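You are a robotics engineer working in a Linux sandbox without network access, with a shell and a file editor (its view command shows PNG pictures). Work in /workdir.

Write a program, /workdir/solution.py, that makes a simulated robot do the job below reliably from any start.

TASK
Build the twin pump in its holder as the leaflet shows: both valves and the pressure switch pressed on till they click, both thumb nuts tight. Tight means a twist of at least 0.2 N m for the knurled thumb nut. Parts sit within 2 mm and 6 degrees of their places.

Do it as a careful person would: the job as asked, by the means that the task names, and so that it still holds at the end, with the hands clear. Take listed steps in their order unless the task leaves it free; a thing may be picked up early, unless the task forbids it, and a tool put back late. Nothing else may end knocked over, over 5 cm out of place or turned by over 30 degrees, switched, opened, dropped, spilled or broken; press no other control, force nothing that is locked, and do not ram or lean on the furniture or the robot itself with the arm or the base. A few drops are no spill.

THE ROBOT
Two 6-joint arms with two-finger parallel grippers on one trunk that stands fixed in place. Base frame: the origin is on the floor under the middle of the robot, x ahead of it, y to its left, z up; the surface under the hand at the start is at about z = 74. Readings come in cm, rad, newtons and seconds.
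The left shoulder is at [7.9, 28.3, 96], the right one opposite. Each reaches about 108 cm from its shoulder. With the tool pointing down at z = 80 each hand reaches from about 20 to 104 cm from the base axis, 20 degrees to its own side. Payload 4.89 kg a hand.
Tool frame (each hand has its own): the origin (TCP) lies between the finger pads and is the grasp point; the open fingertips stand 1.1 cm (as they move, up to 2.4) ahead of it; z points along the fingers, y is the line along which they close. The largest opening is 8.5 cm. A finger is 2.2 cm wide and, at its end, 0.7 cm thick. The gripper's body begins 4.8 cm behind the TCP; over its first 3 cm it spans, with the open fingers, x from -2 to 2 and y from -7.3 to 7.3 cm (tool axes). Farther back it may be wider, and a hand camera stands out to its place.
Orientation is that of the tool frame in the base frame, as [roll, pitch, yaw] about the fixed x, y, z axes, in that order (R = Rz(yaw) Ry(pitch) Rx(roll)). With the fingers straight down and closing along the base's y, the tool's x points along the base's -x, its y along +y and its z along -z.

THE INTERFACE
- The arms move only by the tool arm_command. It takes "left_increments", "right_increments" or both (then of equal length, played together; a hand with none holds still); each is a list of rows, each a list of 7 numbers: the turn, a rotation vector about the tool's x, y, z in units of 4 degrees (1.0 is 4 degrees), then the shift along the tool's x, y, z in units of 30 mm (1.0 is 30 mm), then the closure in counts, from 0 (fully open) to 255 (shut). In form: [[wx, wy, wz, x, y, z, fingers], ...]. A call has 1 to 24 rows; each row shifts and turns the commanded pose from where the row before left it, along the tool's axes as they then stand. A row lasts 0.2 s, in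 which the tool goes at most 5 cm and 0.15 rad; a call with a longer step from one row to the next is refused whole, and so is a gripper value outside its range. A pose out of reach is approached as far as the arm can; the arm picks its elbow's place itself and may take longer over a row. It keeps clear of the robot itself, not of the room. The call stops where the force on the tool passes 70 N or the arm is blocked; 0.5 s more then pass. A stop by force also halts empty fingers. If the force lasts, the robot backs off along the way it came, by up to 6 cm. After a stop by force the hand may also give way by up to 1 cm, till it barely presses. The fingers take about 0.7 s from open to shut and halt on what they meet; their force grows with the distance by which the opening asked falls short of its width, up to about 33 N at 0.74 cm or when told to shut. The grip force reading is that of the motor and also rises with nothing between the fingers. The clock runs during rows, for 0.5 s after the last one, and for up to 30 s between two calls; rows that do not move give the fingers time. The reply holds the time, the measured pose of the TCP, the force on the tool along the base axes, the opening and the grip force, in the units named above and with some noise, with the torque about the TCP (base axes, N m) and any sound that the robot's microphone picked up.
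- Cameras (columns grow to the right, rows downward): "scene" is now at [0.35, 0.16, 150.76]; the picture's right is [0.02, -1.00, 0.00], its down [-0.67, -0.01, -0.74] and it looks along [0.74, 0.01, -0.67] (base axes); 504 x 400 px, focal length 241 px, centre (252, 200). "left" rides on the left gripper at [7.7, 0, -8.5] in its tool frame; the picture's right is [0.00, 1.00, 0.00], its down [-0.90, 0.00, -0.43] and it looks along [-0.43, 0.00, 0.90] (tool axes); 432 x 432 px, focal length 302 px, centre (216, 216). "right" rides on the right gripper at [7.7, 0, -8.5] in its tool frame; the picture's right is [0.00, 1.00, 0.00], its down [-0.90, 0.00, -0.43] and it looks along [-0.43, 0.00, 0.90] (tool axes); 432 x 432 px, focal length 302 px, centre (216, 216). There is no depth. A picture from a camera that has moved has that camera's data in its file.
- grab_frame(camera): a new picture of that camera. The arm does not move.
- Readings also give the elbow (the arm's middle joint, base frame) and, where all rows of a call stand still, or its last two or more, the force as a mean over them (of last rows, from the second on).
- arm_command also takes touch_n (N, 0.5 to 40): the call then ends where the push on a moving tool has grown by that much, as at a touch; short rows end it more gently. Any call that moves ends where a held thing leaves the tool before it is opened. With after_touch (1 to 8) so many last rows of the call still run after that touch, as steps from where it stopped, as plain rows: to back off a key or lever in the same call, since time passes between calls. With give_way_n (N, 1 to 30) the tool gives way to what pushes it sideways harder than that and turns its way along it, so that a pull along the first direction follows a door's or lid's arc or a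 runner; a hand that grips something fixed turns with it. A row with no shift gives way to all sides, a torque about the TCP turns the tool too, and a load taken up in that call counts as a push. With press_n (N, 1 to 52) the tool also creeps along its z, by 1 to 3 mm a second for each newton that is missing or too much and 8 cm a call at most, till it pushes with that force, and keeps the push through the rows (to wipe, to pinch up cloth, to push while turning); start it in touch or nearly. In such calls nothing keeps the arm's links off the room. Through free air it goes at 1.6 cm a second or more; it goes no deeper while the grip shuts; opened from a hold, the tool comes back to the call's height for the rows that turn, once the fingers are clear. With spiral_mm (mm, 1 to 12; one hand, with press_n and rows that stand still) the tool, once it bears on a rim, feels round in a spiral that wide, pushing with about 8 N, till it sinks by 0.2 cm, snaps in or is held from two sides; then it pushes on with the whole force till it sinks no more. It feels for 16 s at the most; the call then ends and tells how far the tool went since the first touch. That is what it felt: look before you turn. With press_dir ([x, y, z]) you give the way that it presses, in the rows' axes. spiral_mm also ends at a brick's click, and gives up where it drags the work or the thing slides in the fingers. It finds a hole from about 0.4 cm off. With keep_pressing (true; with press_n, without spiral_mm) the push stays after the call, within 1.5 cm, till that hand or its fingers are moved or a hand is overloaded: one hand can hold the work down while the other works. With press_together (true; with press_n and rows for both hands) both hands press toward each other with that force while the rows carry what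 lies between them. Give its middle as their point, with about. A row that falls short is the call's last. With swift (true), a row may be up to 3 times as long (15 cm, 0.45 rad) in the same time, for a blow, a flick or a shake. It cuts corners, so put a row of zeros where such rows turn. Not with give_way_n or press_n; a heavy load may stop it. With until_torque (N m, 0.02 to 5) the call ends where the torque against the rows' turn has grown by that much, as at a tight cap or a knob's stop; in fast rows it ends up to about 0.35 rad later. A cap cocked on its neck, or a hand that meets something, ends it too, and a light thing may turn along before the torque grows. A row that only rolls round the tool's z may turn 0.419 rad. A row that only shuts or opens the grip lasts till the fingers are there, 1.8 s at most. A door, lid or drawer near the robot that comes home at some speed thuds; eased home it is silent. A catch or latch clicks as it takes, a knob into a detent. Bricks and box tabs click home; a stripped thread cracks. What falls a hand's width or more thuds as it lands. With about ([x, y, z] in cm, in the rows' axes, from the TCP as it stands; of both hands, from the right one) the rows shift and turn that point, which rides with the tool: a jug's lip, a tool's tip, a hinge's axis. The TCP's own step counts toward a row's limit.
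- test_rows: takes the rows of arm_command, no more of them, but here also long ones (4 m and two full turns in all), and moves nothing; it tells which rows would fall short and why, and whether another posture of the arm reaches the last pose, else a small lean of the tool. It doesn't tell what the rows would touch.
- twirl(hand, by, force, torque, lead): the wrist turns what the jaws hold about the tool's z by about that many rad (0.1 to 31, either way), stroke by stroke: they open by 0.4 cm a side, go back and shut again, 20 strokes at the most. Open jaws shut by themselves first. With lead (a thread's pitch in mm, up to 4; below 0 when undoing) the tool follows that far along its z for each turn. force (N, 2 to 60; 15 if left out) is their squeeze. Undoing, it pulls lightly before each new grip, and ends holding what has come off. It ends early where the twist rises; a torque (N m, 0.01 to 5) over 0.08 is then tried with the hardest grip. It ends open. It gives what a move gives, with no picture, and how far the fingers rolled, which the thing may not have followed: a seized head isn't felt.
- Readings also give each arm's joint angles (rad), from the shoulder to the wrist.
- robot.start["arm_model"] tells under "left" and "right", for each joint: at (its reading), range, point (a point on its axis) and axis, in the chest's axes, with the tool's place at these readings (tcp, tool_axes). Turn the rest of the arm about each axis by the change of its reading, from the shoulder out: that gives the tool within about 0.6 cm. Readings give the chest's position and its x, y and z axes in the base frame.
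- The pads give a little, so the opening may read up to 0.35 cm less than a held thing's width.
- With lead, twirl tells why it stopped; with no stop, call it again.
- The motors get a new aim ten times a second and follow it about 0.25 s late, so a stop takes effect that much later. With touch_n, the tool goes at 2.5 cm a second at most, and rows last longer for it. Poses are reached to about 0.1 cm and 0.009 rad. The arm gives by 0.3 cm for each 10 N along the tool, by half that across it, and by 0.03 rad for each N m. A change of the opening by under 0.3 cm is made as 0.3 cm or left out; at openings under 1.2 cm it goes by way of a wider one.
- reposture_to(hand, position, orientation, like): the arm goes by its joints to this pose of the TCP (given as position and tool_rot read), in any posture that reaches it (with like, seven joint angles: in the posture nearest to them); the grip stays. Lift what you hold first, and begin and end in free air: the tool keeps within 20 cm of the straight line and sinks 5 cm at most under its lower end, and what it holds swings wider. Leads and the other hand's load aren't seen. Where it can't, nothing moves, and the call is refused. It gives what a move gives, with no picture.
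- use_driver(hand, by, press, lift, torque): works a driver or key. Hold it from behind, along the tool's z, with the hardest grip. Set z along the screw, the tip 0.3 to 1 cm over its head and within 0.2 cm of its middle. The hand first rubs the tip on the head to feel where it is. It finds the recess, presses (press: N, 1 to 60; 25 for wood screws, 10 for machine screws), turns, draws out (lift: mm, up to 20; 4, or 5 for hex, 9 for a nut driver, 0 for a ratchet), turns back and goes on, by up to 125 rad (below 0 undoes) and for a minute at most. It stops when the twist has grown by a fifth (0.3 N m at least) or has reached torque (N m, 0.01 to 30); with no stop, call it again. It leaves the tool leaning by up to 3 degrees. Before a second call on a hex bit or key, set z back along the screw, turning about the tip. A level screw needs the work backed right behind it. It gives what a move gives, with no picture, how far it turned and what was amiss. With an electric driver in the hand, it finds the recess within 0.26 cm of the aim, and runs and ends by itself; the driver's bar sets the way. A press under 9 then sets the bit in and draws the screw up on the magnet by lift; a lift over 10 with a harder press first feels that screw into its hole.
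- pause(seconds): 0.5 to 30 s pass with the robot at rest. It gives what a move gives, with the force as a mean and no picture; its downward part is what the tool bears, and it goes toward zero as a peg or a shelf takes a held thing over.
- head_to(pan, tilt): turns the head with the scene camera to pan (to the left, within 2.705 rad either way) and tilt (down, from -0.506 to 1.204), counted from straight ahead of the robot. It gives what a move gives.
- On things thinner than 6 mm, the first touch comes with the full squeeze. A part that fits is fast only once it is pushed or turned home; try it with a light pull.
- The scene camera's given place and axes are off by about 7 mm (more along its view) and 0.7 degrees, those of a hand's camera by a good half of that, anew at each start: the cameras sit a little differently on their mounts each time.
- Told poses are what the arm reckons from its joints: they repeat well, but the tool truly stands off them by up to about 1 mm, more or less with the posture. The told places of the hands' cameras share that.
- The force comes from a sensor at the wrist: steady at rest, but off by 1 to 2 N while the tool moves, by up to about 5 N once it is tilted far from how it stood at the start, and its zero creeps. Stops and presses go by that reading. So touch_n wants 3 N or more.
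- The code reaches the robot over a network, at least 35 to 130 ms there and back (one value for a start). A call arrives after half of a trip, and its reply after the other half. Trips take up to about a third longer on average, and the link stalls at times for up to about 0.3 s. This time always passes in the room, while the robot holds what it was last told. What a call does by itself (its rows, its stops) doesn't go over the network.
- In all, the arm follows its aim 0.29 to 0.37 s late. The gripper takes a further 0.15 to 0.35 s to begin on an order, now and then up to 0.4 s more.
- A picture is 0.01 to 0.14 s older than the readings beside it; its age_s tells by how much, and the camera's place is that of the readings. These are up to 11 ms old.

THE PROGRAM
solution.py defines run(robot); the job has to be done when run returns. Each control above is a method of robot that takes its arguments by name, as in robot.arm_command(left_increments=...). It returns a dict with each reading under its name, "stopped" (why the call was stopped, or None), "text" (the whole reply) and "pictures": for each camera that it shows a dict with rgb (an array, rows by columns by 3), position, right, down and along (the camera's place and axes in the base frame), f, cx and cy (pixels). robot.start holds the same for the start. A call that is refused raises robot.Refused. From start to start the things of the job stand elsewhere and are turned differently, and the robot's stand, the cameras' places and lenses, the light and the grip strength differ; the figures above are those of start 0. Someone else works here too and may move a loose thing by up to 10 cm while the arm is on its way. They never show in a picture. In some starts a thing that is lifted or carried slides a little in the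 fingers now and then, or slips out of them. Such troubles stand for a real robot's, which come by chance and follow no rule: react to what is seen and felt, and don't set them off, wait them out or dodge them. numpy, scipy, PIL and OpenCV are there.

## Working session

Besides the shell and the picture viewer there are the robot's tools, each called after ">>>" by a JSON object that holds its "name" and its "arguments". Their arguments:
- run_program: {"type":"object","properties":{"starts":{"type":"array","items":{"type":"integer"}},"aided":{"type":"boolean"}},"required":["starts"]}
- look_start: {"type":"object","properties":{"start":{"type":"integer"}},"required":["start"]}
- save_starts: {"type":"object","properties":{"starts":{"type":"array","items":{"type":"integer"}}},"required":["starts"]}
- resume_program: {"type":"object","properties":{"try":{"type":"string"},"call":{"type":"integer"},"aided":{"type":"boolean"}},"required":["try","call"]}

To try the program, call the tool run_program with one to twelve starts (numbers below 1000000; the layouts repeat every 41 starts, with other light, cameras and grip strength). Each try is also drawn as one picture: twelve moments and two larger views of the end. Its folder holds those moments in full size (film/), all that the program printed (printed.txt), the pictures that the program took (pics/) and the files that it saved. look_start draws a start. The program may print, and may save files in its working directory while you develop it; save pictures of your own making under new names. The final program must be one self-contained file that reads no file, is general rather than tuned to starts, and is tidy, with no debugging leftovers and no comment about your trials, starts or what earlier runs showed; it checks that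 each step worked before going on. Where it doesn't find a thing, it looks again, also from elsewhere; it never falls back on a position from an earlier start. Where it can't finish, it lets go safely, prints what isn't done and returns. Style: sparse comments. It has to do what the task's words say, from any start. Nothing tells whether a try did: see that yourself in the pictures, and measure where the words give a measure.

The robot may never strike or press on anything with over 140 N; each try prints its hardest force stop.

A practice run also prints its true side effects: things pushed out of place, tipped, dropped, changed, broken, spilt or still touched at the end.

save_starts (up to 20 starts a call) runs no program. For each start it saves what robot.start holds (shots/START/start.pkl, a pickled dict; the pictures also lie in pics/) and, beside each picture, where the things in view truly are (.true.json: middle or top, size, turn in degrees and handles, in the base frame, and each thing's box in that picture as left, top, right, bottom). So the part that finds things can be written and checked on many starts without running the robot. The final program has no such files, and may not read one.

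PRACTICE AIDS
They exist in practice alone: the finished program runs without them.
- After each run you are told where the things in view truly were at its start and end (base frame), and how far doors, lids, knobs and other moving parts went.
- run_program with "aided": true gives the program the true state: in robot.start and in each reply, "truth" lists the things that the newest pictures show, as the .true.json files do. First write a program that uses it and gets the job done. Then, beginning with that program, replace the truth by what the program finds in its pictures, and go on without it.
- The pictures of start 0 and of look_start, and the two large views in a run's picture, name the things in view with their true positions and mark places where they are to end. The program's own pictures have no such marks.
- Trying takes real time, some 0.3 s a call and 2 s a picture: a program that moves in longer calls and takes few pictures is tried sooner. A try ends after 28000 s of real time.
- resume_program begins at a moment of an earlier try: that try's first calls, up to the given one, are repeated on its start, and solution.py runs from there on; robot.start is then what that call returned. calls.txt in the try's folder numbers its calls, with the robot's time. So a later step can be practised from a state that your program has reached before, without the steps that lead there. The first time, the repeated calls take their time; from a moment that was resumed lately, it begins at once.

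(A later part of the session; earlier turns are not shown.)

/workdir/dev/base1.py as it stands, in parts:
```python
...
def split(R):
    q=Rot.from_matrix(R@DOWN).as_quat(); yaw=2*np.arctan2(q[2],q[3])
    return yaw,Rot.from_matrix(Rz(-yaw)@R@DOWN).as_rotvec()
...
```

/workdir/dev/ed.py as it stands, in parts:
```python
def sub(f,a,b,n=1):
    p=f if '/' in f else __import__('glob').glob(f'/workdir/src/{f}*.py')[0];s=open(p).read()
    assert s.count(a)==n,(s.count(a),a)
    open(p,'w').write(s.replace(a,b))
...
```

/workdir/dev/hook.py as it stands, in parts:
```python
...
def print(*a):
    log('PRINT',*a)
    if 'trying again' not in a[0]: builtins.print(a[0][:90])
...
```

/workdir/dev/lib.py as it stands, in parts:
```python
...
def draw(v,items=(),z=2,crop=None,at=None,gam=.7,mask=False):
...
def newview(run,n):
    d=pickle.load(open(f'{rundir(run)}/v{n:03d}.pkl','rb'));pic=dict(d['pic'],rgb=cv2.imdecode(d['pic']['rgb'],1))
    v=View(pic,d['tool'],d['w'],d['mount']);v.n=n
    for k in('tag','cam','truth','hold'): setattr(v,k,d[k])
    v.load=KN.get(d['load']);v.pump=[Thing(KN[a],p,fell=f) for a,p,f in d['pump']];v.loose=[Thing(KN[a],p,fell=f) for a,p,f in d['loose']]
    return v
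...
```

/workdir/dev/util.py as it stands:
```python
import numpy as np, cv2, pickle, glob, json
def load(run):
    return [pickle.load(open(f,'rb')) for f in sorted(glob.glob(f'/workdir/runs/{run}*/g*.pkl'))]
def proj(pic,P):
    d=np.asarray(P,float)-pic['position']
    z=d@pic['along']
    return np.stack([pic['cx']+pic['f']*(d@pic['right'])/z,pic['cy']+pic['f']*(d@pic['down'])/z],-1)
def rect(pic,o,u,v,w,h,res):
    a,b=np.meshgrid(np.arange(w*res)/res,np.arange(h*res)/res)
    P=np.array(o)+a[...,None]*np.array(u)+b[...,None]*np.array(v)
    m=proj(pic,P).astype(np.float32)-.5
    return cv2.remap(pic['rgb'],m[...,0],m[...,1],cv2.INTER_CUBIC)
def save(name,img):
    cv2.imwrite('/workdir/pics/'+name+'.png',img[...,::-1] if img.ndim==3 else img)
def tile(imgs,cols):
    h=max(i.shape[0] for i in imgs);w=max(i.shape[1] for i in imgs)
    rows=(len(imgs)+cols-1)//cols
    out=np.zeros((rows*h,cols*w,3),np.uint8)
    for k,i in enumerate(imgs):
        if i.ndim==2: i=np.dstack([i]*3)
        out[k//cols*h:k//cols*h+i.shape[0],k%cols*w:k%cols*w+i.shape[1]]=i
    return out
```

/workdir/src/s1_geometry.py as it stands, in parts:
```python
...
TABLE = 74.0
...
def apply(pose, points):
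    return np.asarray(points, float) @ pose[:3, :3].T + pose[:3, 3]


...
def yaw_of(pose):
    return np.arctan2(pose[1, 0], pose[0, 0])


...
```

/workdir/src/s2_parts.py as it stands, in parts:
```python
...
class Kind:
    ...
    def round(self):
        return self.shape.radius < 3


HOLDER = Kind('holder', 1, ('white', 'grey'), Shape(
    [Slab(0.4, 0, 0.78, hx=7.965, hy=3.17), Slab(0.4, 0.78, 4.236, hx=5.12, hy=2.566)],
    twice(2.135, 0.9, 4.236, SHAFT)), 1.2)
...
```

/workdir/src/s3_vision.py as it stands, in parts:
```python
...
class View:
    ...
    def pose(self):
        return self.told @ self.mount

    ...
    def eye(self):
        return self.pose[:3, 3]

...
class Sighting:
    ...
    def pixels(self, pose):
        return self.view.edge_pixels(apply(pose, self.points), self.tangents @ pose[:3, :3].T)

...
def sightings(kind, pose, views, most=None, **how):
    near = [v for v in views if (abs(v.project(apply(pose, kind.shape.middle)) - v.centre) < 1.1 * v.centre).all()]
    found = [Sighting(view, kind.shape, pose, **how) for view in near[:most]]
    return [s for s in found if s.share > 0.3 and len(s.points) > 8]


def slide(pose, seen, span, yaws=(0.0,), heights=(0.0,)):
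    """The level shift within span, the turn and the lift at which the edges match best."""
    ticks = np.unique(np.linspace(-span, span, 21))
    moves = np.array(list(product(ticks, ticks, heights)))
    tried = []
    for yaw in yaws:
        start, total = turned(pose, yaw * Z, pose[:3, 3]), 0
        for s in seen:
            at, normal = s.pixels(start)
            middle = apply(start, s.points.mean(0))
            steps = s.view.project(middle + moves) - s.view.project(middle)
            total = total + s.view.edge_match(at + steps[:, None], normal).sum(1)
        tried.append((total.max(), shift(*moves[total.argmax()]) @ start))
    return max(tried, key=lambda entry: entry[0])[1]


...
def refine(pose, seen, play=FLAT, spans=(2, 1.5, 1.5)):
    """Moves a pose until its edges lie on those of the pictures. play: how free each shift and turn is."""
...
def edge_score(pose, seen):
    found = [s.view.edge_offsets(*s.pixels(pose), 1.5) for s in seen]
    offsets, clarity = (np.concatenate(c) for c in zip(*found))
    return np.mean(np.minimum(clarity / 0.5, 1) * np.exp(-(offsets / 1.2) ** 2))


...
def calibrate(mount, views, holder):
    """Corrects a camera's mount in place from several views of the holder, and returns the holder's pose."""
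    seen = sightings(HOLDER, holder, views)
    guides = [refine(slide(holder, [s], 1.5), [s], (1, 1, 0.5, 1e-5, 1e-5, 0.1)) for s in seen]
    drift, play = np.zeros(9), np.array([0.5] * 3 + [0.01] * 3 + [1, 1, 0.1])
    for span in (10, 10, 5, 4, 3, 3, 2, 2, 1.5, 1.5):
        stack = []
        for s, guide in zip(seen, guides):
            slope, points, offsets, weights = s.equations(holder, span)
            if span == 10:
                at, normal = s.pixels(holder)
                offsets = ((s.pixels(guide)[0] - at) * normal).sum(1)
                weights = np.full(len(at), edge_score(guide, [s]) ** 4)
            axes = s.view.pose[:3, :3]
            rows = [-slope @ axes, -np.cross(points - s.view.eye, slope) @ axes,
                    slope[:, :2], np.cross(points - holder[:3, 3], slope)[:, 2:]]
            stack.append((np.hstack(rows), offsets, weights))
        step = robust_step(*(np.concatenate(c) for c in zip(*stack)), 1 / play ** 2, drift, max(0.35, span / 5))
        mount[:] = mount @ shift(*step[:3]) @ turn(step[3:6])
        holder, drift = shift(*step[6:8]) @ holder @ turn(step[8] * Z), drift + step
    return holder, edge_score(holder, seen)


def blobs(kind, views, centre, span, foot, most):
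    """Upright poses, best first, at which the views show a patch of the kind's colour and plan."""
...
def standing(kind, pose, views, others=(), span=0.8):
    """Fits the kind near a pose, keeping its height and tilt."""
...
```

```bash
cd /workdir && cat dev/lib.py dev/hook.py dev/mk dev/lg dev/acc.py dev/ed.py; ls dev runs
```

```text
import glob,pickle,time,sys
for _f in sorted(glob.glob('/workdir/src/s[0-9]*.py')): exec(compile(open(_f).read(),_f,'exec'))
from util import save,tile
np.set_printoptions(precision=3,suppress=True,linewidth=170)
NAMES={'motor':MOTOR,'drive hub':HUB,'bearing':BEARING,'wobble':WOBBLE,'housing':HOUSING,'diaphragm':DIAPHRAGM,'valve plate':PLATE,'umbrella':VALVE,'gasket':GASKET,'pump head':HEAD,'nut':NUT,'switch':SWITCH,'board':BOARD}
def kind_of(n):
    return next((k for s,k in NAMES.items() if s in n),None)
def oldviews(run,mounts=None):
    mounts=mounts or {'left':np.eye(4),'right':np.eye(4)};V=[]
    for f in sorted(glob.glob(f'/workdir/runs/{run}/g*.pkl')):
        d=pickle.load(open(f,'rb'));T=np.eye(4);T[:3,:3]=d['R'];T[:3,3]=d['p']
        v=View(d['pic'],T,d['w'],mounts[d['cam']]);v.tag=d['tag'];v.cam=d['cam'];v.truth=d['truth'];V.append(v)
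    return V,mounts
def truths(V):
    out={}
    for v in V:
        for t in v.truth or []: out[(t['name'],round(t['centre'][0]),round(t['centre'][1]))]=t
    return list(out.values())
def draw(v,items=(),z=2,crop=None,at=None,gam=.7,mask=False):
    im=cv2.resize(v.rgb,None,fx=z,fy=z,interpolation=cv2.INTER_CUBIC);im=(255*(im/255.)**gam).astype(np.uint8)
    if mask:
        c,_=cv2.findContours(cv2.resize(v.clear,None,fx=z,fy=z),cv2.RETR_LIST,cv2.CHAIN_APPROX_NONE);cv2.drawContours(im,c,-1,(255,255,0),1)
    U=None
    for P in items:
        U=(v.project(P)+.5)*z
        for u in U.astype(int):
            if 0<=u[0]<im.shape[1]-1 and 0<=u[1]<im.shape[0]-1: im[u[1]:u[1]+1+(z>2),u[0]:u[0]+1+(z>2)]=(255,0,255)
    if crop:
        c=((v.project(at)+.5)*z if at is not None else (U.min(0)+U.max(0))/2).astype(int);x0=np.clip(c[0]-crop//2,0,im.shape[1]-crop);y0=np.clip(c[1]-crop//2,0,im.shape[0]-crop);im=im[y0:y0+crop,x0:x0+crop]
    return np.ascontiguousarray(im)
def label(im,s):
    cv2.putText(im,s,(3,14),0,.45,(255,255,255),1);return im
KN={k.name:k for k in KINDS+(HOLDER,)}
def rundir(run): return glob.glob(f'/workdir/runs/{run}')[0]
def newview(run,n):
    d=pickle.load(open(f'{rundir(run)}/v{n:03d}.pkl','rb'));pic=dict(d['pic'],rgb=cv2.imdecode(d['pic']['rgb'],1))
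    v=View(pic,d['tool'],d['w'],d['mount']);v.n=n
    for k in('tag','cam','truth','hold'): setattr(v,k,d[k])
    v.load=KN.get(d['load']);v.pump=[Thing(KN[a],p,fell=f) for a,p,f in d['pump']];v.loose=[Thing(KN[a],p,fell=f) for a,p,f in d['loose']]
    return v
def edges_of(t,v,whole=False): return apply(t.pose,t.kind.shape.edges(apply(inv(t.pose),v.eye))[0])
import re
TN={'thumb nut':'nut'}
def truth_of(v,kind,p):
    c=[t for t in v.truth or [] if TN.get(kind.name,kind.name) in t['name']]
    return min(c,key=lambda t:norm(np.array(t['centre'])-p)) if c else None
def events(run,word):
    for l in open(rundir(run)+'/log.txt'):
        m=re.match(r'\S+\s+'+word+r' (\[[\d, ]*\]|\d+)(.*)',l)
        if m: yield eval(m[1]),m[2]


# ======== development hook
import builtins,pickle,time,traceback,sys
np.set_printoptions(precision=2,suppress=True,linewidth=200)
_LOG=open('log.txt','w');_S=dict(t=0,n=0,calls=0,truth=None)
def log(*a): builtins.print(f"{_S['t']:.0f}#{_S['calls']}",*a,file=_LOG,flush=True)
def print(*a):
    log('PRINT',*a)
    if 'trying again' not in a[0]: builtins.print(a[0][:90])
def ps(T): return f"{T[:3,3]} y{np.degrees(yaw_of(T)):.1f} t{np.degrees(tilt_of(T)):.1f}"
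def ts(T):
    y,l=yaw_and_lean(T);return f"{T[:3,3]} y{np.degrees(wrap(y)):.1f} l{np.degrees(l[:2]).round(1)}"
def hs(H): return f"{H[:3,3]} up{np.degrees(H[:2,2]).round(1)} y{np.degrees(wrap(yaw_of(H),pi/2)):.1f}"
def tru(kind,p):
    key={'motor unit':'motor unit','pump head':'pump head','thumb nut':'nut'}.get(kind.name,kind.name)
    c=[t for t in _S['truth'] or [] if key in t['name']]
    if not c: return ''
    t=min(c,key=lambda t:norm(np.array(t['centre'][:2])-p[:2]))
    return f"TRUE {t['centre'][:2]} {t['foot_top_z'][0]} y{t['yaw']:.0f} t{t['tilt']}"
def wrapm(cls,name,after=None,before=None):
    f=getattr(cls,name) if cls else globals()[name]
    def g(*a,**k):
        if before: before(*a,**k)
        r=f(*a,**k)
        if after: after(r,*a,**k)
        return r
    setattr(cls,name,g) if cls else globals().__setitem__(name,g)
def _read(r,s,rep):
    _S['t']=rep['clock'];_S['calls']+=rep is not s.robot.start
    if (s.stopped and 'changed by as much' not in s.stopped) or rep.get('heard'): log('   !',s.hand,s.stopped[:230],rep.get('heard') or '',rep.get('fingers rolled',''),ts(s.pose),s.width,s.force)
    _S['rep']=rep
    if 'strokes' in rep or 'spiral' in rep['text']: builtins.print(_S['t'],rep['text'],file=open('texts.txt','a'))
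wrapm(Arm,'read',_read)
def _view(s):
    rep=s.robot.grab_frame(camera=s.hand);pic=rep['pictures'][s.hand];_S['truth']=rep.get('truth');_S['calls']+=1
    v=View(pic,s.pose,s.width,s.mount);v.n=_S['n'];_S['n']+=1
    f=sys._getframe(1);tag=f.f_code.co_name if f.f_code.co_name!='look' else f.f_back.f_code.co_name
    J=_S['job'];tl=lambda L:[(t.kind.name,t.pose,t.fell) for t in L]
    pickle.dump(dict(pic=dict(pic,rgb=cv2.imencode('.png',pic['rgb'])[1]),tool=s.pose,w=s.width,mount=s.mount,cam=s.hand,tag=tag,truth=_S['truth'],pump=tl(J.pump),loose=tl(J.loose),load=s.load and s.load.kind.name,hold=s.hold),open(f'v{v.n:03d}.pkl','wb'))
    return v
Arm.view=_view
wrapm(Job,'__init__',lambda r,s,robot:_S.update(job=s))
wrapm(None,'calibrate',lambda r,m,v,h:log('calibrated',ps(r[0]),round(r[1],2),m[:3,3],np.degrees(rotation_of(m))))
def _surv(r,s):
    np.save('ground.npy',s.ground);log('MAP',len(s.loose),'; '.join(f'{t.kind.name} {t.pose[:2,3].round()} {t.score:.2f}' for t in s.loose if t.score<.55),'MISSING',[k.name for k in KINDS if sum(t.kind is k for t in s.loose)<k.count])
wrapm(Job,'survey',_surv)
wrapm(Job,'fit',before=lambda s,st:log('==',st.kind.name,st.place))
wrapm(None,'recognise',lambda r,g,V,*a:log(' seen',[v.n for v in V],g.kind.name,'fell'*bool(g.fell),r and f'{ps(r.pose)} s{r.score:.2f}',tru(g.kind,(r or g).middle)))
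wrapm(None,'find_things',lambda r,V,c,sp,k:len(k)>1 and log(' found',V[0].n,V[-1].n,'; '.join(f'{t.kind.name} {t.pose[:2,3].round()} {t.score:.2f}' for t in r)))
wrapm(None,'best_grasp',lambda g,t,*a:log(' grasp',t.kind.name,g and f'{g.arm.hand} c{g.cost:.1f} {ts(g.pose)} open{g.opening:.1f} {"square" if g.square else "CROOKED"}'))
wrapm(Arm,'take',lambda r,a,t:log(' held',_S['n']-1,hs(a.hold),'w',a.width))
wrapm(Arm,'check_hold',lambda r,a:log(' hover',_S['n']-1,'SLID '+hs(a.hold) if a.hold is not _S['h0'] else '','world',ps(a.pose@a.hold),tru(a.load.kind,a.pose[:3,3])),lambda a:_S.update(h0=a.hold))
wrapm(Job,'seat',lambda r,*a:_S.update(seat=r))
wrapm(Job,'line_up',lambda r,s,a,st:log(' seat',ps(r),'moved',(r-_S['seat0'])[:2,3]),lambda s,a,st:_S.update(seat0=s.seat(st,[],[])))
wrapm(Job,'lower',lambda r,s,a,st,h:log(' lower','ok' if r else 'STUCK',(a.pose@a.hold-h)[:3,3],'F',a.force))
wrapm(Job,'seated',lambda r,s,t,st,l:t.pose[2,3]>74.5 and norm((s.pump[0].pose-t.pose)[:2,3])<8 and log(' SEATED' if r else ' NOT SEATED',ps(inv(s.seat(st,[],[]))@t.pose)))
wrapm(Arm,'press',lambda r,s,f,**k:log(' SPIRAL' if k else ' press',f,s.pose[:3,3],(s.pose-_S['p0'])[:3,3],s.force),lambda s,f,**k:_S.update(p0=s.pose))
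wrapm(Arm,'feel',lambda r,s,g,f,st=.25:r and st==.5 and log(' TOUCH',(s.pose-g)[:3,3],s.force,_S['rep'][s.hand+'_torque'],s.stopped[30:200]))
wrapm(Job,'set_down',lambda r,s,a:log(' set down',ts(a.pose)))
_run=run
def run(robot):
    t=time.process_time()
    try: (globals().get('experiment') or _run)(robot)
    except Exception: log(traceback.format_exc());builtins.print('CRASH')
    log('END cpu',round(time.process_time()-t))
#!/bin/bash
cd /workdir; cat src/s[0-9]*.py dev/hook.py $@ > solution.py
#!/bin/bash
cat /workdir/runs/$1/log.txt | sed 's/  */ /g; s/\[ /[/g; s/ \]/]/g; s/stopped in row [0-9]* ([a-z]* hand): //; s/; the commanded pose is now the measured one//' | cut -c1-${2:-200}
import sys,glob,re,numpy as np
for d in sorted(glob.glob(f'/workdir/runs/{sys.argv[1]}_start*')):
    out=[];H=None
    for l in open(d+'/log.txt'):
        if 'calibrated' in l: p=np.array(re.search(r'\[(.*?)\]',l)[1].split(),float);H=np.array([round((p[0]-4.5)/5)*5+4.5,round(p[1]/5)*5])
        if ' == ' in l: w=l.split();name=w[2][:3]+(w[3][:3] if len(w)>4 else '');pl=float(w[-1])
        if ' seen ' in l: m=re.search(r'TRUE (\[.*?\]) (\S+) y\S+ t(\S+)',l)
        if '  SEATED' in l and m: e=(np.array(eval(m[1]))-H-[0,pl])*10;out.append(f'{name}{e[0]:+.0f}{e[1]:+.0f}'.replace('+0','.').replace('-0','.')+(f't{m[3]}' if float(m[3])>1 else '')+'!'*int(np.hypot(*e)>1.6))
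    print(d[-7:],' '.join(out))
def sub(f,a,b,n=1):
    p=f if '/' in f else __import__('glob').glob(f'/workdir/src/{f}*.py')[0];s=open(p).read()
    assert s.count(a)==n,(s.count(a),a)
    open(p,'w').write(s.replace(a,b))
def between(f,a,b,new):
    p=f if '/' in f else __import__('glob').glob(f'/workdir/src/{f}*.py')[0];s=open(p).read()
    assert s.count(a)==1,(s.count(a),a)
    i=s.index(a);j=s.index(b,i+1) if b else len(s)
    open(p,'w').write(s[:i]+new+s[j:])
dev:
acc.py
base0.py
base1.py
cal_l0.npy
cal_r0.npy
ed.py
f1.py
f2.py
fit.py
hook.py
lg
lib.py
mk
mounts018.pkl
proto.py
sv.py
t1.py
t10.py
t2.py
t3.py
t4.py
t5.py
t6.py
t7.py
t8.py
t9.py
tr
util.py

runs:
002_start1
004_start0
005_start0
006_start0
007_start0
008_start0
009_start0
010_start0
011_start0
012_start0
013_start0
014_start0
015_start0
016_start0
017_start0
018_start15
018_start18
018_start19
018_start23
018_start27
018_start3
018_start5
018_start6
019_start1
019_start2
020_start1
020_start2
020_start4
021_start0
021_start18
021_start3
021_start5
021_start6
021_start7
021_start8
021_start9
```

```bash
cd /workdir && cat dev/t4.py; cat dev/sv.py; cat dev/t10.py; dev/lg 021_start7 200 | head -40
```

```text
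from lib import *
M=pickle.load(open('mounts018.pkl','rb'))
for a in sys.argv[1:]:
    if a.isdigit(): V,m=oldviews(f'018_start{a}',M[int(a)])
    else: V=[v for v in (newview(a,n) for n in range(36)) if v.tag!='views_of']
    t0=time.time();h=max([standing(HOLDER,p,V,span=1.5) for p in blobs(HOLDER,V,[72,0],(30,45),TABLE,3)],key=lambda t:t.score)
    T=find_things(V,[75,0],(42,60),[h]);out=[]
    for t in T:
        c=[x for x in truths(V) if kind_of(x['name']) is t.kind];d=min([norm(t.middle[:2]-x['centre'][:2]) for x in c]+[99])
        if t.kind is not BOARD and (t.score<.55 or d>.4): out.append(f'{t.kind.name} {t.score:.2f} d{d:.1f}')
    cal=[]
    for cam in('left','right'):
        own=[v for v in V[24:] if v.cam==cam];m=own[0].mount.copy();old=m.copy();m[:]=np.eye(4)
        for v in own: v.mount=m
        cal.append(f'{calibrate(m,own,h.pose)[1]:.2f} {(m-old)[:3,3].round(2)}')
    print(a,len(T),f'h{h.score:.2f}',out,'MISSING',[k.name for k in KINDS if sum(t.kind is k for t in T)<k.count],cal)
# usage: sv.py RUN n n n ... [z=2] : shows views with the believed things' edges
from lib import *
run=sys.argv[1];o=dict(a.split('=') for a in sys.argv[2:] if '=' in a);z=int(o.get('z',1));ims=[]
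for n in [int(a) for a in sys.argv[2:] if '=' not in a]:
    v=newview(run,n);items=[]
    if 'e' in o:
        items=[edges_of(t,v) for t in v.pump+v.loose if (t.middle-v.eye)@v.pose[:3,2]>6]
        if v.load: items.append(edges_of(Thing(v.load,v.tool@v.hold),v))
    at=np.array(eval(o['at']),float) if 'at' in o else None
    ims.append(label(draw(v,items,z=z,crop=int(o['crop']) if 'crop' in o else None,at=at),f'{n} {v.tag} {v.cam}'))
save('t',tile(ims,int(o.get('c',4))))
from lib import *
for d in sorted(glob.glob(f'/workdir/runs/{sys.argv[1]}_start*')):
  run=d.split('/')[-1];hov=[n for n,_ in events(run,'hover')];out=[]
  for n,_ in events(run,'held'):
    if n+1 not in hov: continue
    a,b=newview(run,n),newview(run,n+1);k=a.load;ta,tb=(truth_of(v,k,apply(v.tool@a.hold,k.shape.middle)) for v in(a,b))
    if not(ta and tb): continue
    e=apply(inv(b.tool),tb['centre'])-apply(inv(a.tool),ta['centre'])
    if abs(e).max()>.14 or tb['tilt']>2: out.append(f"{n} {k.name} {e.round(2)} t{tb['tilt']}")
  print(run,out)
100#62 calibrated [74.58 4.86 74.] y89.9 t0.0 0.38 [-0.75 1.04 0.68] [0.27 0.31 0.12]
126#74 calibrated [90.31 -19.06 74.] y89.1 t0.0 0.19 [-0.13 0.25 0.01] [0.31 -0.4 0.05]
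229#136 calibrated [74.45 4.94 74.] y89.9 t0.0 0.91 [-0.2 0.1 0.47] [-0.2 -0.32 0.12]
262#150 calibrated [74.59 4.85 74.] y90.0 t0.0 0.38 [-0.6 0.83 0.64] [-0.14 0.06 -0.09]
288#162 calibrated [90.38 -21.09 74.] y89.1 t0.0 0.19 [-0.54 -0.55 0.85] [-1.38 0.52 0.26]
388#223 calibrated [74.46 4.94 74.] y90.2 t0.0 0.9 [-0.26 0.07 0.47] [-0.3 -0.15 -0.12]
423#238 calibrated [74.58 4.85 74.] y89.9 t0.0 0.38 [-0.66 0.93 0.66] [0.05 0.14 0.07]
448#250 calibrated [90.39 -18.72 74.] y89.1 t0.0 0.24 [-0.38 0.87 -0.93] [0.11 -0.03 0.22]
448#250 PRINT Stopped: the holder was not found. Not done: motor unit, drive hub, drive hub, bearing, bearing, wobble plate, wobble plate, drive housing, diaphragm, diaphragm, valve plate, valve plate
457#252 END cpu 8
```

```bash
cd /workdir/dev && cat > t11.py <<'E'
from lib import *
run='021_start7'
V=[newview(run,n) for n in range(30)]
m=np.eye(4)
for v in V: v.mount=m
hs=[standing(HOLDER,p,V[:24],span=1.5) for p in blobs(HOLDER,V[:24],[72,0],(30,45),TABLE,3)]
for h in hs: print(h.pose[:3,3],np.degrees(yaw_of(h.pose)),h.score)
h=max(hs,key=lambda t:t.score)
seen=sightings(HOLDER,h.pose,V[24:])
ims=[]
for s in seen:
    g=refine(slide(h.pose,[s],1.5),[s],(1,1,.5,1e-5,1e-5,.1))
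    print(g[:3,3],np.degrees(yaw_of(g)),edge_score(g,[s]))
    ims.append(draw(s.view,[apply(g,s.points)],z=1))
save('t',tile(ims,3))
E
python t11.py
```

```text
[74.114  5.304 74.   ] 90.02495136234816 0.7134249863133371
[ 90.042 -18.783  74.   ] 89.2693994504014 0.34489745244975817
[ 90.007 -20.627  74.   ] 89.27927984727782 0.2901878617401166
[73.82   5.408 74.152] 89.94771033479171 0.9493248572845113
[73.9    4.549 73.968] 89.89389104435337 0.8132781064976015
[74.716  4.216 74.156] 89.92631368744404 0.9715456844825381
[73.844  5.418 73.87 ] 89.90253230985657 0.9554863146367145
[74.507  5.884 73.945] 89.92345013958779 0.8478982200320077
[75.29   5.453 74.17 ] 89.94672802887472 0.9573876299983578
```

```bash
cd /workdir/dev && python - <<'E'
from ed import *
sub('s3',"""    drift, play = np.zeros(9), np.array([0.5] * 3""","""    guides = [(s.pixels(guide)[0], edge_score(guide, [s]) ** 4) for s, guide in zip(seen, guides)]
    drift, play = np.zeros(9), np.array([0.5] * 3""")
sub('s3',"for s, guide in zip(seen, guides):\n            slope","for s, (target, trust) in zip(seen, guides):\n            slope")
sub('s3',"""                offsets = ((s.pixels(guide)[0] - at) * normal).sum(1)
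                weights = np.full(len(at), edge_score(guide, [s]) ** 4)
""","""                offsets, weights = ((target - at) * normal).sum(1), np.full(len(at), trust)
""")
sub('s3',"refine(slide(holder, [s], 1.5), [s], (1, 1, 0.5","refine(slide(holder, [s], 2.2, ticks=41), [s], (1, 1, 0.5")
sub('s3',"def slide(pose, seen, span, yaws=(0.0,), heights=(0.0,)):","def slide(pose, seen, span, yaws=(0.0,), heights=(0.0,), ticks=21):")
sub('s3',"""    ticks = np.unique(np.linspace(-span, span, 21))
    moves = np.array(list(product(ticks, ticks, heights)))""","""    shifts = np.unique(np.linspace(-span, span, ticks))
    moves = np.array(list(product(shifts, shifts, heights)))""")
E
cat > t11.py <<'E'
from lib import *
import os
for d in sorted(glob.glob('/workdir/runs/02*')+glob.glob('/workdir/runs/019*')):
    run=d.split('/')[-1]
    V=[newview(run,n) for n in range(36)]
    M={'left':np.eye(4),'right':np.eye(4)}
    for v in V: v.mount=M[v.cam]
    h=max([standing(HOLDER,p,V[:24],span=1.5) for p in blobs(HOLDER,V[:24],[72,0],(30,45),TABLE,3)],key=lambda t:t.score)
    out=[]
    for cam in ('right','left'):
        own=[v for v in V[24:] if v.cam==cam and v.tag not in('scan','views_of')]
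        if len(own)<3: continue
        h.pose,s=calibrate(M[cam],own,h.pose);out.append(f'{len(own)} {s:.2f} {h.pose[:2,3].round(2)} {np.degrees(yaw_of(h.pose)):.1f} {M[cam][:3,3].round(2)}')
    print(run,f'{h.score:.2f}',*out)
E
python t11.py
```

```text
019_start1 0.87 6 0.88 [69.44 -5.04] 90.1 [ 0.02 -0.29 -0.11] 6 0.86 [69.57 -4.98] 90.1 [-0.02  0.05  0.11]
019_start2 0.56 6 0.84 [69.52 -5.11] 90.0 [-0.18  0.23  0.55] 6 0.84 [69.41 -4.96] 90.1 [-0.11 -0.45  0.31]
020_start1 0.90 6 0.89 [69.46 -5.03] 90.0 [ 0.05 -0.25 -0.11] 6 0.87 [69.57 -4.99] 90.1 [-0.04  0.06  0.12]
020_start2 0.53 6 0.83 [69.53 -5.11] 90.0 [-0.19  0.18  0.55] 6 0.82 [69.41 -4.96] 90.0 [-0.12 -0.36  0.3 ]
020_start4 0.46 6 0.87 [69.47  4.96] 90.1 [ 0.08  0.09 -0.75] 6 0.86 [69.54  4.96] 90.2 [0.34 0.2  0.75]
021_start0 0.57 6 0.89 [69.5 -0.1] 89.8 [ 0.33  0.28 -0.15] 6 0.88 [69.48 -0.04] 89.6 [-0.28  0.27  0.18]
021_start18 0.47 6 0.84 [74.46 -5.06] 89.9 [-0.35 -0.11 -0.98] 6 0.77 [74.48 -5.03] 90.1 [ 0.04  0.21 -0.24]
021_start3 0.71 6 0.85 [69.57 -5.06] 89.9 [-0.03  0.17  0.28] 6 0.84 [69.51 -5.05] 89.6 [-0.09  0.5  -0.04]
021_start5 0.60 6 0.86 [69.5  -5.05] 90.0 [ 0.26 -0.    0.19] 6 0.85 [69.6  -4.95] 90.2 [ 0.31  0.24 -0.72]
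021_start6 0.71 6 0.88 [ 69.62 -10.05] 89.9 [0.1  0.1  0.12] 6 0.78 [69.47 -9.97] 89.7 [-0.14  0.4   0.29]
021_start7 0.71 12 0.88 [74.58  5.05] 90.1 [-0.42  0.54  0.41]
021_start8 0.56 6 0.87 [69.49  0.04] 89.8 [-0.02  0.45 -0.37] 6 0.87 [69.5  -0.01] 89.6 [-0.01  0.14  0.09]
021_start9 0.65 6 0.89 [ 69.48 -15.07] 89.9 [-0.18  0.09  0.24] 5 0.87 [ 69.55 -15.05] 89.8 [0.03 0.26 0.15]
```

```bash
cd /workdir/dev && python acc.py 021; python acc.py 020; python - <<'E'
from lib import *
v=newview('021_start5',len(glob.glob('/workdir/runs/021_start5/v*.pkl'))-1)
for t in v.truth: print(t)
E
```

```text
_start0 motuni.-1 drihub+1-1 drihub.-1 bea+1-1 bea.-1 wobpla+1-1 wobpla-1-1 drihou.-1 dia.-2! dia.-1 valpla+1-2! valpla.. umbval+1-1 umbval+1-1 gas+1-1 pumhea+1-1 thunut+1-1 thunut+1. thunut+1. thunut+1. preswi.. preswi..
start18 motuni-1. drihub-1. drihub-1. bea.-1 bea-1-1 wobpla.-2! wobpla-2-1! drihou-1-1 dia.+1 dia-1-1 valpla+1-2! valpla.. umbval.-2! umbval-1. gas.-1 pumhea.-1 thunut+1. thunut.. thunut+1-1 thunut-1. preswi.. preswi..
_start3 motuni+1. drihub+1. drihub+1-1 bea-1. bea.. wobpla.-1 wobpla+1. drihou.+1 dia+1. dia.-1 valpla+1-1 valpla+2-1! umbval+1. umbval.-1 gas.. pumhea+1. thunut+1. thunut+1. thunut.-1 thunut.. preswi.. preswi+1.
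_start5 motuni.-1 drihub.. drihub-1-1 bea+1. bea-1-1 wobpla-1-1 wobpla-1-1 drihou+1-1 dia+1-2! dia-1-1 valpla.-1 valpla-1-2! umbval+1-1 umbval+1-1 gas.-1 pumhea.-1 thunut+1. thunut.. thunut+1-1 thunut+1. preswi.. preswi..
_start6 motuni.-1 drihub.-1 drihub.-1 bea.-1 bea.-2! wobpla.-2! wobpla.+1 drihou.. dia.. dia.-1 valpla.-1 valpla.. umbval+1+1 umbval-1+1 gas.. pumhea+1. thunut+2.! thunut.-1 thunut+1-1 thunut-1. preswi.. preswi..
_start7 
_start8 motuni+1-1 drihub+1. drihub-1. bea+1. bea.. wobpla+1-1 wobpla+1. drihou.-1 dia+1-1 dia.. valpla+1. valpla+1-1 umbval+2-1! umbval+1-1 gas+1-1 pumhea+1-1 thunut+1. thunut.. thunut+1. thunut.. preswi.. preswi..
_start9 motuni.. drihub+1-1 drihub.-1 bea.-1 bea-1-1 wobpla.-1 wobpla-1-2! drihou+1-1 dia-1+1 dia+1. valpla.. valpla+1-1 umbval.. umbval+1. gas.. pumhea+1. thunut.. thunut+2.! thunut-2.! thunut-2.! preswi-1. preswi-1.
_start1 motuni+1. drihub+1. drihub+1. bea+1. bea.. wobpla+1-1 wobpla.-1 drihou.. dia-1. dia.-1 valpla.-1 valpla.. umbval.-1 umbval.. gas.. pumhea.. thunut.. thunut-1. preswi-1.
_start2 motuni.. drihub-1. drihub.. bea-1+1 bea.+1 wobpla-1. wobpla.. drihou.-1 dia.-1 dia+1-1 valpla-1-2! valpla+1-1 umbval-1-2! umbval+1-1 gas.-1 pumhea.-1 thunut-2.! thunut+1-1 preswi..
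_start4 motuni.-1 drihub+1-1 drihub.. bea.. bea.+1 wobpla+1. wobpla.-1 drihou.-1 dia+1+1 dia+1+1 valpla+1+1 valpla+1. umbval+2.! umbval+2.! gas+1. pumhea+1. thunut+1. thunut+1-1
{'name': 'twin motor unit', 'centre': [69.5, -5.0, 81.7], 'size': [15.4, 5.2, 13.9], 'yaw': -89.0, 'tilt': 0, 'foot_top_z': [74.8, 88.7]}
{'name': 'wobble plate', 'centre': [69.6, -7.8, 83.0], 'size': [3.6, 3.6, 1.5], 'yaw': -43.0, 'tilt': 0, 'foot_top_z': [82.2, 83.7]}
{'name': 'twin pump diaphragm', 'centre': [69.5, -2.2, 84.4], 'size': [4.6, 4.6, 1.2], 'yaw': -106.0, 'tilt': 0, 'foot_top_z': [83.8, 85.0]}
{'name': 'valve plate', 'centre': [69.5, -2.2, 84.9], 'size': [4.6, 4.6, 1.4], 'yaw': 59.0, 'tilt': 0, 'foot_top_z': [84.2, 85.6]}
{'name': 'wobble plate', 'centre': [69.4, -2.3, 83.0], 'size': [3.6, 3.6, 1.5], 'yaw': 152.0, 'tilt': 0, 'foot_top_z': [82.2, 83.7]}
{'name': 'twin pump diaphragm', 'centre': [69.6, -7.8, 84.4], 'size': [4.6, 4.6, 1.2], 'yaw': 173.0, 'tilt': 0, 'foot_top_z': [83.8, 85.0]}
{'name': 'valve plate', 'centre': [69.6, -7.9, 84.9], 'size': [4.6, 4.6, 1.4], 'yaw': -62.0, 'tilt': 0, 'foot_top_z': [84.2, 85.6]}
{'name': 'drive housing', 'centre': [69.5, -5.0, 82.9], 'size': [15.4, 5.4, 3.6], 'yaw': -89.0, 'tilt': 0, 'foot_top_z': [81.1, 84.7]}
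{'name': 'head gasket', 'centre': [69.5, -5.0, 84.9], 'size': [15.4, 5.4, 0.4], 'yaw': -89.0, 'tilt': 0, 'foot_top_z': [84.7, 85.1]}
{'name': 'twin pump head', 'centre': [69.5, -5.0, 86.6], 'size': [15.4, 7.6, 3.1], 'yaw': -89.0, 'tilt': 0, 'foot_top_z': [85.1, 88.2]}
{'name': 'knurled thumb nut', 'centre': [69.6, -11.8, 88.0], 'size': [2.6, 2.6, 1.4], 'yaw': -127.0, 'tilt': 0, 'foot_top_z': [87.3, 88.7]}
{'name': 'knurled thumb nut', 'centre': [69.4, 1.8, 88.0], 'size': [2.6, 2.6, 1.4], 'yaw': -60.0, 'tilt': 0, 'foot_top_z': [87.3, 88.7]}
{'name': 'pressure switch', 'centre': [69.5, -5.0, 88.6], 'size': [2.8, 2.8, 2.5], 'yaw': -126.0, 'tilt': 0, 'foot_top_z': [87.3, 89.8]}
{'name': 'seal board', 'centre': [91.0, -25.2, 74.9], 'size': [19.0, 10.4, 1.7], 'yaw': -90.0, 'tilt': 0, 'foot_top_z': [74.0, 75.7]}
{'name': 'leaflet', 'centre': [109.0, -7.7, 87.3], 'size': [42.0, 19.3, 26.5], 'yaw': -89.0, 'tilt': 0, 'foot_top_z': [74.0, 100.5]}
```

```bash
cd /workdir && dev/lg 021_start5 170 | grep -v grasp | head -150 | cut -d' ' -f2-
```

```text
calibrated [69.5 -5.05 74.] y90.0 t0.0 0.86 [0.26 -0. 0.19] [0.28 0.14 -0.08]
calibrated [69.6 -4.95 74.] y90.2 t0.0 0.85 [0.31 0.24 -0.72] [0.29 -0.04 -0.08]
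MAP 20 motor unit [77. 38.] 0.52 MISSING []
seen [36, 37] drive hub None TRUE [72.7, 9.9] 74.0 y-148 t0
found 38 40 drive hub [73. 10.] 0.76
seen [41, 42, 43] drive hub fell [72.76 9.98 74.2] y55.4 t0.0 s0.76 TRUE [72.7, 9.9] 74.0 y-148 t0
== motor unit 0
seen [44, 45] motor unit [77.03 37.69 74.] y138.5 t0.0 s0.67 TRUE [77.0, 37.6] 74.0 y-42 t0
held 47 [-0.03 0.02 7.35] up[-0. -0.2] y0.0 w 5.21
hover 48 world [75.99 -9.48 80.03] y90.2 t0.4 TRUE [76.0, -9.5] 80.0 y-90 t0
seat [69.55 -5.03 74.78] y90.5 t0.0 moved [-0.05 -0.08]
lower ok [-0.03 0.03 0.04] F [-0.3 0.2 -4.4]
seen [50, 51] motor unit [69.59 -5.01 74.71] y90.6 t0.0 s0.70 TRUE [69.5, -5.1] 74.8 y-90 t0
SEATED [0.01 -0. -0.07] y0.3 t0.0
== drive hub 2.8
seen [52, 53] drive hub [72.73 10.02 74.23] y66.6 t0.0 s0.84 TRUE [72.7, 9.9] 74.0 y-148 t0
held 55 [-0.03 -0.03 2.62] up[0.3 -0.2] y-31.1 w 2.01
hover 56 world [76.12 -6.63 84.34] y121.8 t0.3 TRUE [76.1, -6.7] 84.1 y-95 t1
seat [69.57 -2.32 81.25] y90.6 t0.0 moved [0.01 -0.11]
hover 58 world [69.5 -2.29 82.65] y121.8 t0.1 TRUE [69.5, -2.4] 82.4 y-95 t3
! left it sank and bears again, or is held from two sides [69.73 -2.15 83.85] y-89.4 l[-0.6 0.5] 1.85 [-0.29 1.34 7.08]
SPIRAL 8 [69.77 -2.17 84.16] [0.22 0.11 -1.11] [-1.5 0.1 -0.9]
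hover 59 SLID [-0.03 -0.01 2.45] up[0.3 -0.4] y-31.1 world [69.73 -2.18 81.71] y121.7 t0.3 TRUE [69.7, -2.2] 81.6 y-112 t2
lower STUCK [0.16 0.14 0.46] F [-1.5 0.1 -0.9]
lower ok [-0.02 0.16 0.11] F [-0.2 0. 0.4]
seen [60, 61] drive hub [69.59 -2.11 81.48] y102.5 t0.0 s0.76 TRUE [69.5, -2.2] 81.2 y-112 t0
SEATED [0.21 -0.02 0.23] y11.9 t0.0
== drive hub -2.8
seen [62, 63] drive hub [86.86 5. 74.21] y-18.7 t0.0 s0.79 TRUE [86.8, 4.9] 74.0 y52 t0
held 65 [-0.01 0.01 2.64] up[0. -0.1] y-44.9 w 1.85
hover 66 world [76.11 -12.35 84.43] y-44.5 t0.1 TRUE [76.1, -12.4] 84.2 y22 t1
seat [69.5 -7.85 81.25] y90.6 t0.0 moved [-0.12 0.07]
hover 68 world [69.5 -7.86 81.42] y-44.7 t0.1 TRUE [69.4, -7.9] 81.2 y22 t0
lower ok [-0. -0.01 0.17] F [0.1 0.1 0.3]
seen [69, 70] drive hub [69.52 -7.86 81.47] y100.8 t0.0 s0.80 TRUE [69.4, -7.9] 81.2 y22 t0
SEATED [-0. -0.02 0.22] y10.2 t0.0
== bearing 2.8
seen [71, 72] bearing [92.97 7.71 74.21] y-22.0 t0.0 s0.80 TRUE [92.9, 7.6] 74.0 y-170 t0
held 74 [0.2 0.01 2.47] up[-6.3 -0.1] y-30.3 w 2.41
set down [81.86 14.36 79.64] y-50.5 l[-0.2 -6.4]
seen [75, 76] bearing [82.14 13.96 74.] y-8.0 t0.0 s0.82 TRUE [82.1, 13.9] 74.0 y-163 t0
held 78 [0.11 -0.02 2.55] up[-0.2 -0.2] y44.6 w 2.41
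hover 79 world [76.04 -6.51 84.73] y-44.5 t0.5 TRUE [76.0, -6.4] 84.7 y158 t0
seat [69.68 -2.28 82.15] y90.3 t0.0 moved [0.09 -0.17]
lower ok [-0.01 -0.05 -0.02] F [-0.3 -0.1 1.]
seen [81, 82] bearing [69.71 -2.19 82.36] y98.5 t0.0 s0.83 TRUE [69.6, -2.2] 82.1 y158 t0
SEATED [0.03 -0.07 0.21] y8.3 t0.0
== bearing -2.8
seen [83, 84] bearing [64.42 26.75 74.] y-2.4 t0.0 s0.78 TRUE [64.3, 26.7] 74.0 y155 t0
held 86 [0.18 -0.01 2.46] up[0. -0.2] y44.7 w 2.41
hover 87 world [62.99 -12.41 84.68] y-44.7 t0.3 TRUE [63.0, -12.4] 84.7 y112 t0
seat [69.4 -7.88 82.15] y90.3 t0.0 moved [-0.12 -0.02]
lower ok [0.04 -0.03 0.02] F [-0.5 0.4 1.1]
seen [89, 90] bearing [69.46 -7.83 82.36] y96.0 t0.0 s0.77 TRUE [69.4, -7.9] 82.1 y112 t0
SEATED [0.03 0.04 0.21] y5.7 t0.0
== wobble plate 2.8
seen [91, 92] wobble plate [55.83 7.84 74.] y-10.5 t0.0 s0.77 TRUE [55.7, 7.8] 74.0 y170 t0
held 94 [-0.02 0.1 2.53] up[-0.5 0.1] y30.0 w 3.56
hover 95 world [63.16 -6.68 84.62] y-29.8 t0.3 TRUE [63.0, -6.7] 84.6 y151 t0
seat [69.59 -2.21 82.24] y90.3 t0.0 moved [-0.12 -0.02]
lower ok [-0.01 -0.03 0.02] F [-0.5 -0.1 1.]
seen [97, 98] wobble plate [69.51 -2.21 82.37] y96.5 t0.0 s0.82 TRUE [69.4, -2.3] 82.2 y151 t0
SEATED [-0. 0.08 0.13] y6.2 t0.0
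== wobble plate -2.8
seen [99, 100] wobble plate [93.11 27.06 74.] y-8.8 t0.0 s0.81 TRUE [93.0, 27.0] 74.0 y-9 t0
held 102 [0.12 -0. 2.46] up[-0.3 0.3] y45.0 w 3.6
hover 103 world [75.86 -12.4 84.77] y-44.9 t0.3 TRUE [75.8, -12.4] 84.8 y-45 t0
seat [69.51 -7.9 82.24] y90.3 t0.0 moved [0.05 -0.07]
lower ok [-0.04 -0.06 -0.02] F [-0.3 0.1 1.3]
seen [105, 106] wobble plate [69.5 -7.9 82.37] y81.6 t0.0 s0.82 TRUE [69.4, -7.9] 82.2 y-45 t0
SEATED [0. 0.01 0.13] y-8.7 t0.0
== drive housing 0
seen [107, 108] drive housing [62.69 -29.13 74.] y42.6 t0.0 s0.69 TRUE [62.7, -29.1] 74.0 y-138 t0
held 110 [-0.06 -0.01 4.05] up[0.1 -0.4] y-0.1 w 4.09
hover 111 SLID [-0.05 0.02 4.09] up[0.2 -0.1] y-0.1 world [62.91 -0.74 90.21] y90.3 t0.4 TRUE [62.9, -0.8] 90.2 y-90 t0
seat [69.5 -5.09 81.15] y89.6 t0.0 moved [0.03 -0.04]
lower ok [0.05 0.04 -0.06] F [-0.8 -0.7 0.4]
seen [113, 114] drive housing [69.58 -5.11 81.1] y89.6 t0.0 s0.62 TRUE [69.6, -5.1] 81.1 y-90 t0
SEATED [0.01 -0.05 -0.05] y0.1 t0.0
== diaphragm 2.8
seen [115, 116] diaphragm [62.26 -3.8 74.] y-5.5 t0.0 s0.69 TRUE [62.2, -3.7] 74.0 y-170 t0
held 118 [-0.32 0.01 2.97] up[0.3 0.1] y30.3 w 1.32
hover 119 world [63.26 2.26 86.46] y59.1 t0.4 TRUE [63.3, 2.2] 86.4 y-106 t0
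seat [69.63 -2.29 83.8] y89.6 t0.0 moved [0.03 0.02]
lower ok [-0.01 -0.05 -0.] F [0.6 -1. 0.7]
seen [121, 122] diaphragm [69.62 -2.38 83.84] y69.3 t0.0 s0.75 TRUE [69.6, -2.4] 83.8 y-105 t0
SEATED [-0.07 -0.08 0.04] y-20.3 t0.0
== diaphragm -2.8
seen [123, 124] diaphragm [79.28 -0.14 74.] y7.6 t0.0 s0.70 TRUE [79.3, -0.1] 74.0 y-132 t0
held 126 [-0.07 -0.08 2.98] up[0.2 -0.2] y44.6 w 1.35
hover 127 SLID [-0.2 -0.01 3.08] up[-0.1 -0.8] y44.6 world [75.95 -3.32 86.36] y-44.6 t0.5 TRUE [75.9, -3.5] 86.5 y175 t0
seat [69.58 -7.92 83.8] y89.6 t0.0 moved [0.07 -0.]
hover 129 world [69.59 -7.82 84.16] y-45.0 t0.3 TRUE [69.6, -8.0] 84.0 y173 t7
! right it sank and bears again, or is held from two sides [69.39 -7.67 86.64] y90.2 l[-0.3 0.3] 1.32 [0.13 0.76 7.38]
SPIRAL 8 [69.36 -7.69 86.98] [-0.19 0.32 -0.26] [0.2 -0.3 -0.7]
hover 130 SLID [-0.21 -0.04 2.82] up[-0.1 -1.] y44.6 world [69.41 -7.5 84.16] y-44.4 t0.9 TRUE [69.4, -7.7] 84.1 y173 t0
lower STUCK [-0.17 0.42 0.36] F [0.2 -0.3 -0.7]
hover 131 SLID [-0.23 -0.01 3.06] up[0.2 -1.] y44.6 world [69.54 -7.97 84.47] y-44.9 t0.5 TRUE [69.5, -8.2] 84.7 y172 t1
! right it sank and bears again, or is held from two sides [69.33 -7.98 86.64] y90.2 l[-0.6 -0.1] 1.32 [-0.06 -0.62 6.75]
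SPIRAL 8 [69.32 -8.01 86.97] [-0.17 0.2 -0.56] [0.1 -0.3 -1.2]
hover 132 SLID [-0.22 -0.08 3.03] up[0.2 -1.2] y44.6 world [69.43 -7.78 83.94] y-44.4 t0.7 TRUE [69.3, -8.0] 84.1 y173 t0
lower ok [-0.15 0.13 0.14] F [0.1 -0.3 -1.2]
seen [133, 134] diaphragm [69.42 -7.96 83.83] y105.7 t0.0 s0.71 TRUE [69.4, -7.9] 83.8 y172 t0
SEATED [-0.01 0.01 0.03] y16.0 t0.0
== valve plate 2.8
seen [135, 136] valve plate [56.09 -12.76 74.] y29.7 t0.0 s0.62 TRUE [56.1, -12.8] 74.0 y31 t0
held 138 [0.01 -0.04 2.82] up[-0.2 0.2] y28.2 w 4.52
hover 139 world [63.02 2.23 86.71] y61.1 t0.3 TRUE [63.0, 2.2] 86.7 y61 t0
seat [69.52 -2.33 84.2] y89.6 t0.0 moved [0.05 0.02]
lower ok [-0. 0.05 -0.02] F [0. -0.4 0.5]
seen [141, 142] valve plate [69.48 -2.32 84.19] y92.7 t0.0 s0.78 TRUE [69.5, -2.3] 84.2 y61 t0
SEATED [-0.07 0.03 -0.01] y3.0 t0.0
== valve plate -2.8
seen [143, 144] valve plate [88.48 -1.11 74.] y-9.3 t0.0 s0.62 TRUE [88.5, -1.1] 74.0 y-89 t0
held 146 [-0.67 -0.02 2.88] up[-0.4 -0.] y-15.5 w 4.52
hover 147 world [76.03 -3.41 86.76] y14.7 t0.5 TRUE [76.0, -3.4] 86.7 y-65 t1
seat [69.41 -7.95 84.2] y89.6 t0.0 moved [-0.06 -0.09]
lower ok [0.03 -0. -0.04] F [0.7 -0.2 0.4]
seen [149, 150] valve plate [69.41 -7.97 84.19] y95.9 t0.0 s0.76 TRUE [69.4, -8.0] 84.2 y-64 t0
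SEATED [-0.08 0.02 -0.01] y6.3 t0.0
== umbrella valve 2.8
seen [151, 152] umbrella valve [88.04 -28.19 74.51] y-0.3 t0.0 s0.70 TRUE [88.0, -28.2] 74.5 y-90 t0
held 154 [-0.03 0.08 3.22] up[-0.2 -0.4] y29.8 w 1.16
hover 155 world [75.91 2.19 87.4] y60.5 t0.2 TRUE [76.0, 2.2] 87.4 y-30 t1
seat [69.53 -2.32 85.2] y90.3 t0.0 moved [0.06 -0.]
lower ok [-0.02 0. 0.12] F [-0.5 -0.2 0.4]
press 20 [69.65 -2.32 88.54] [0.08 0.04 0.] [-0.7 -0.8 3.2]
! right snap [69.66 -2.29 88.26] y90.4 l[-0.7 -0.3] 1.19 [-4.27 -1.28 25.86]
press 30 [69.62 -2.3 88.27] [-0.03 0.02 -0.27] [-0.5 1.8 4.6]
seen [157, 158] umbrella valve [69.61 -2.32 85.31] y107.6 t0.0 s0.70 TRUE [69.6, -2.3] 85.2 y-30 t0
SEATED [-0.01 0.01 0.11] y17.3 t0.0
== umbrella valve -2.8
seen [159, 160] umbrella valve [90.77 -44.34 74.] y-19.2 t0.0 s0.77 TRUE [90.7, -44.3] 74.0 y-136 t0
held 162 [0.04 0.05 3.27] up[0.2 -0.3] y30.0 w 1.16
hover 163 SLID [0.04 0.16 3.25] up[0.3 -0.4] y30.0 world [75.75 -3.53 87.34] y60.3 t0.2 TRUE [75.9, -3.5] 87.3 y-56 t2
seat [69.43 -7.91 85.2] y90.3 t0.0 moved [0.02 0.06]
lower ok [-0.03 0.07 0.14] F [0. -0.4 1.2]
! right snap [69.59 -7.8 88.45] y90.3 l[-0.8 0.1] 1.16 [-3.47 -2.37 17.87]
press 20 [69.56 -7.8 88.46] [0.03 0. -0.14] [-0.5 -0.4 2.4]
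seen [165, 166] umbrella valve [69.55 -7.86 85.26] y105.7 t0.0 s0.70 TRUE [69.6, -7.9] 85.2 y-56 t0
SEATED [-0. 0. 0.06] y15.4 t0.0
== gasket 0
seen [167, 168] gasket [93.07 -25.23 75.71] y89.9 t0.0 s0.78 TRUE [93.0, -25.2] 75.7 y-90 t0
held 170 [-0.06 -0.04 2.24] up[0.1 -0.3] y0.0 w 1.39
hover 171 world [76.55 -5.03 90.39] y89.4 t0.4 TRUE [76.5, -5.0] 90.4 y-91 t0
seat [69.6 -5.13 84.75] y89.0 t0.0 moved [0.15 -0.04]
lower ok [0.03 0.01 1.06] F [0. -0.7 0.8]
seen [173, 174] gasket [69.53 -5.12 84.76] y89.1 t0.0 s0.72 TRUE [69.5, -5.1] 84.7 y-91 t0
SEATED [0.02 0.03 0.01] y0.1 t0.0
== pump head 0
```

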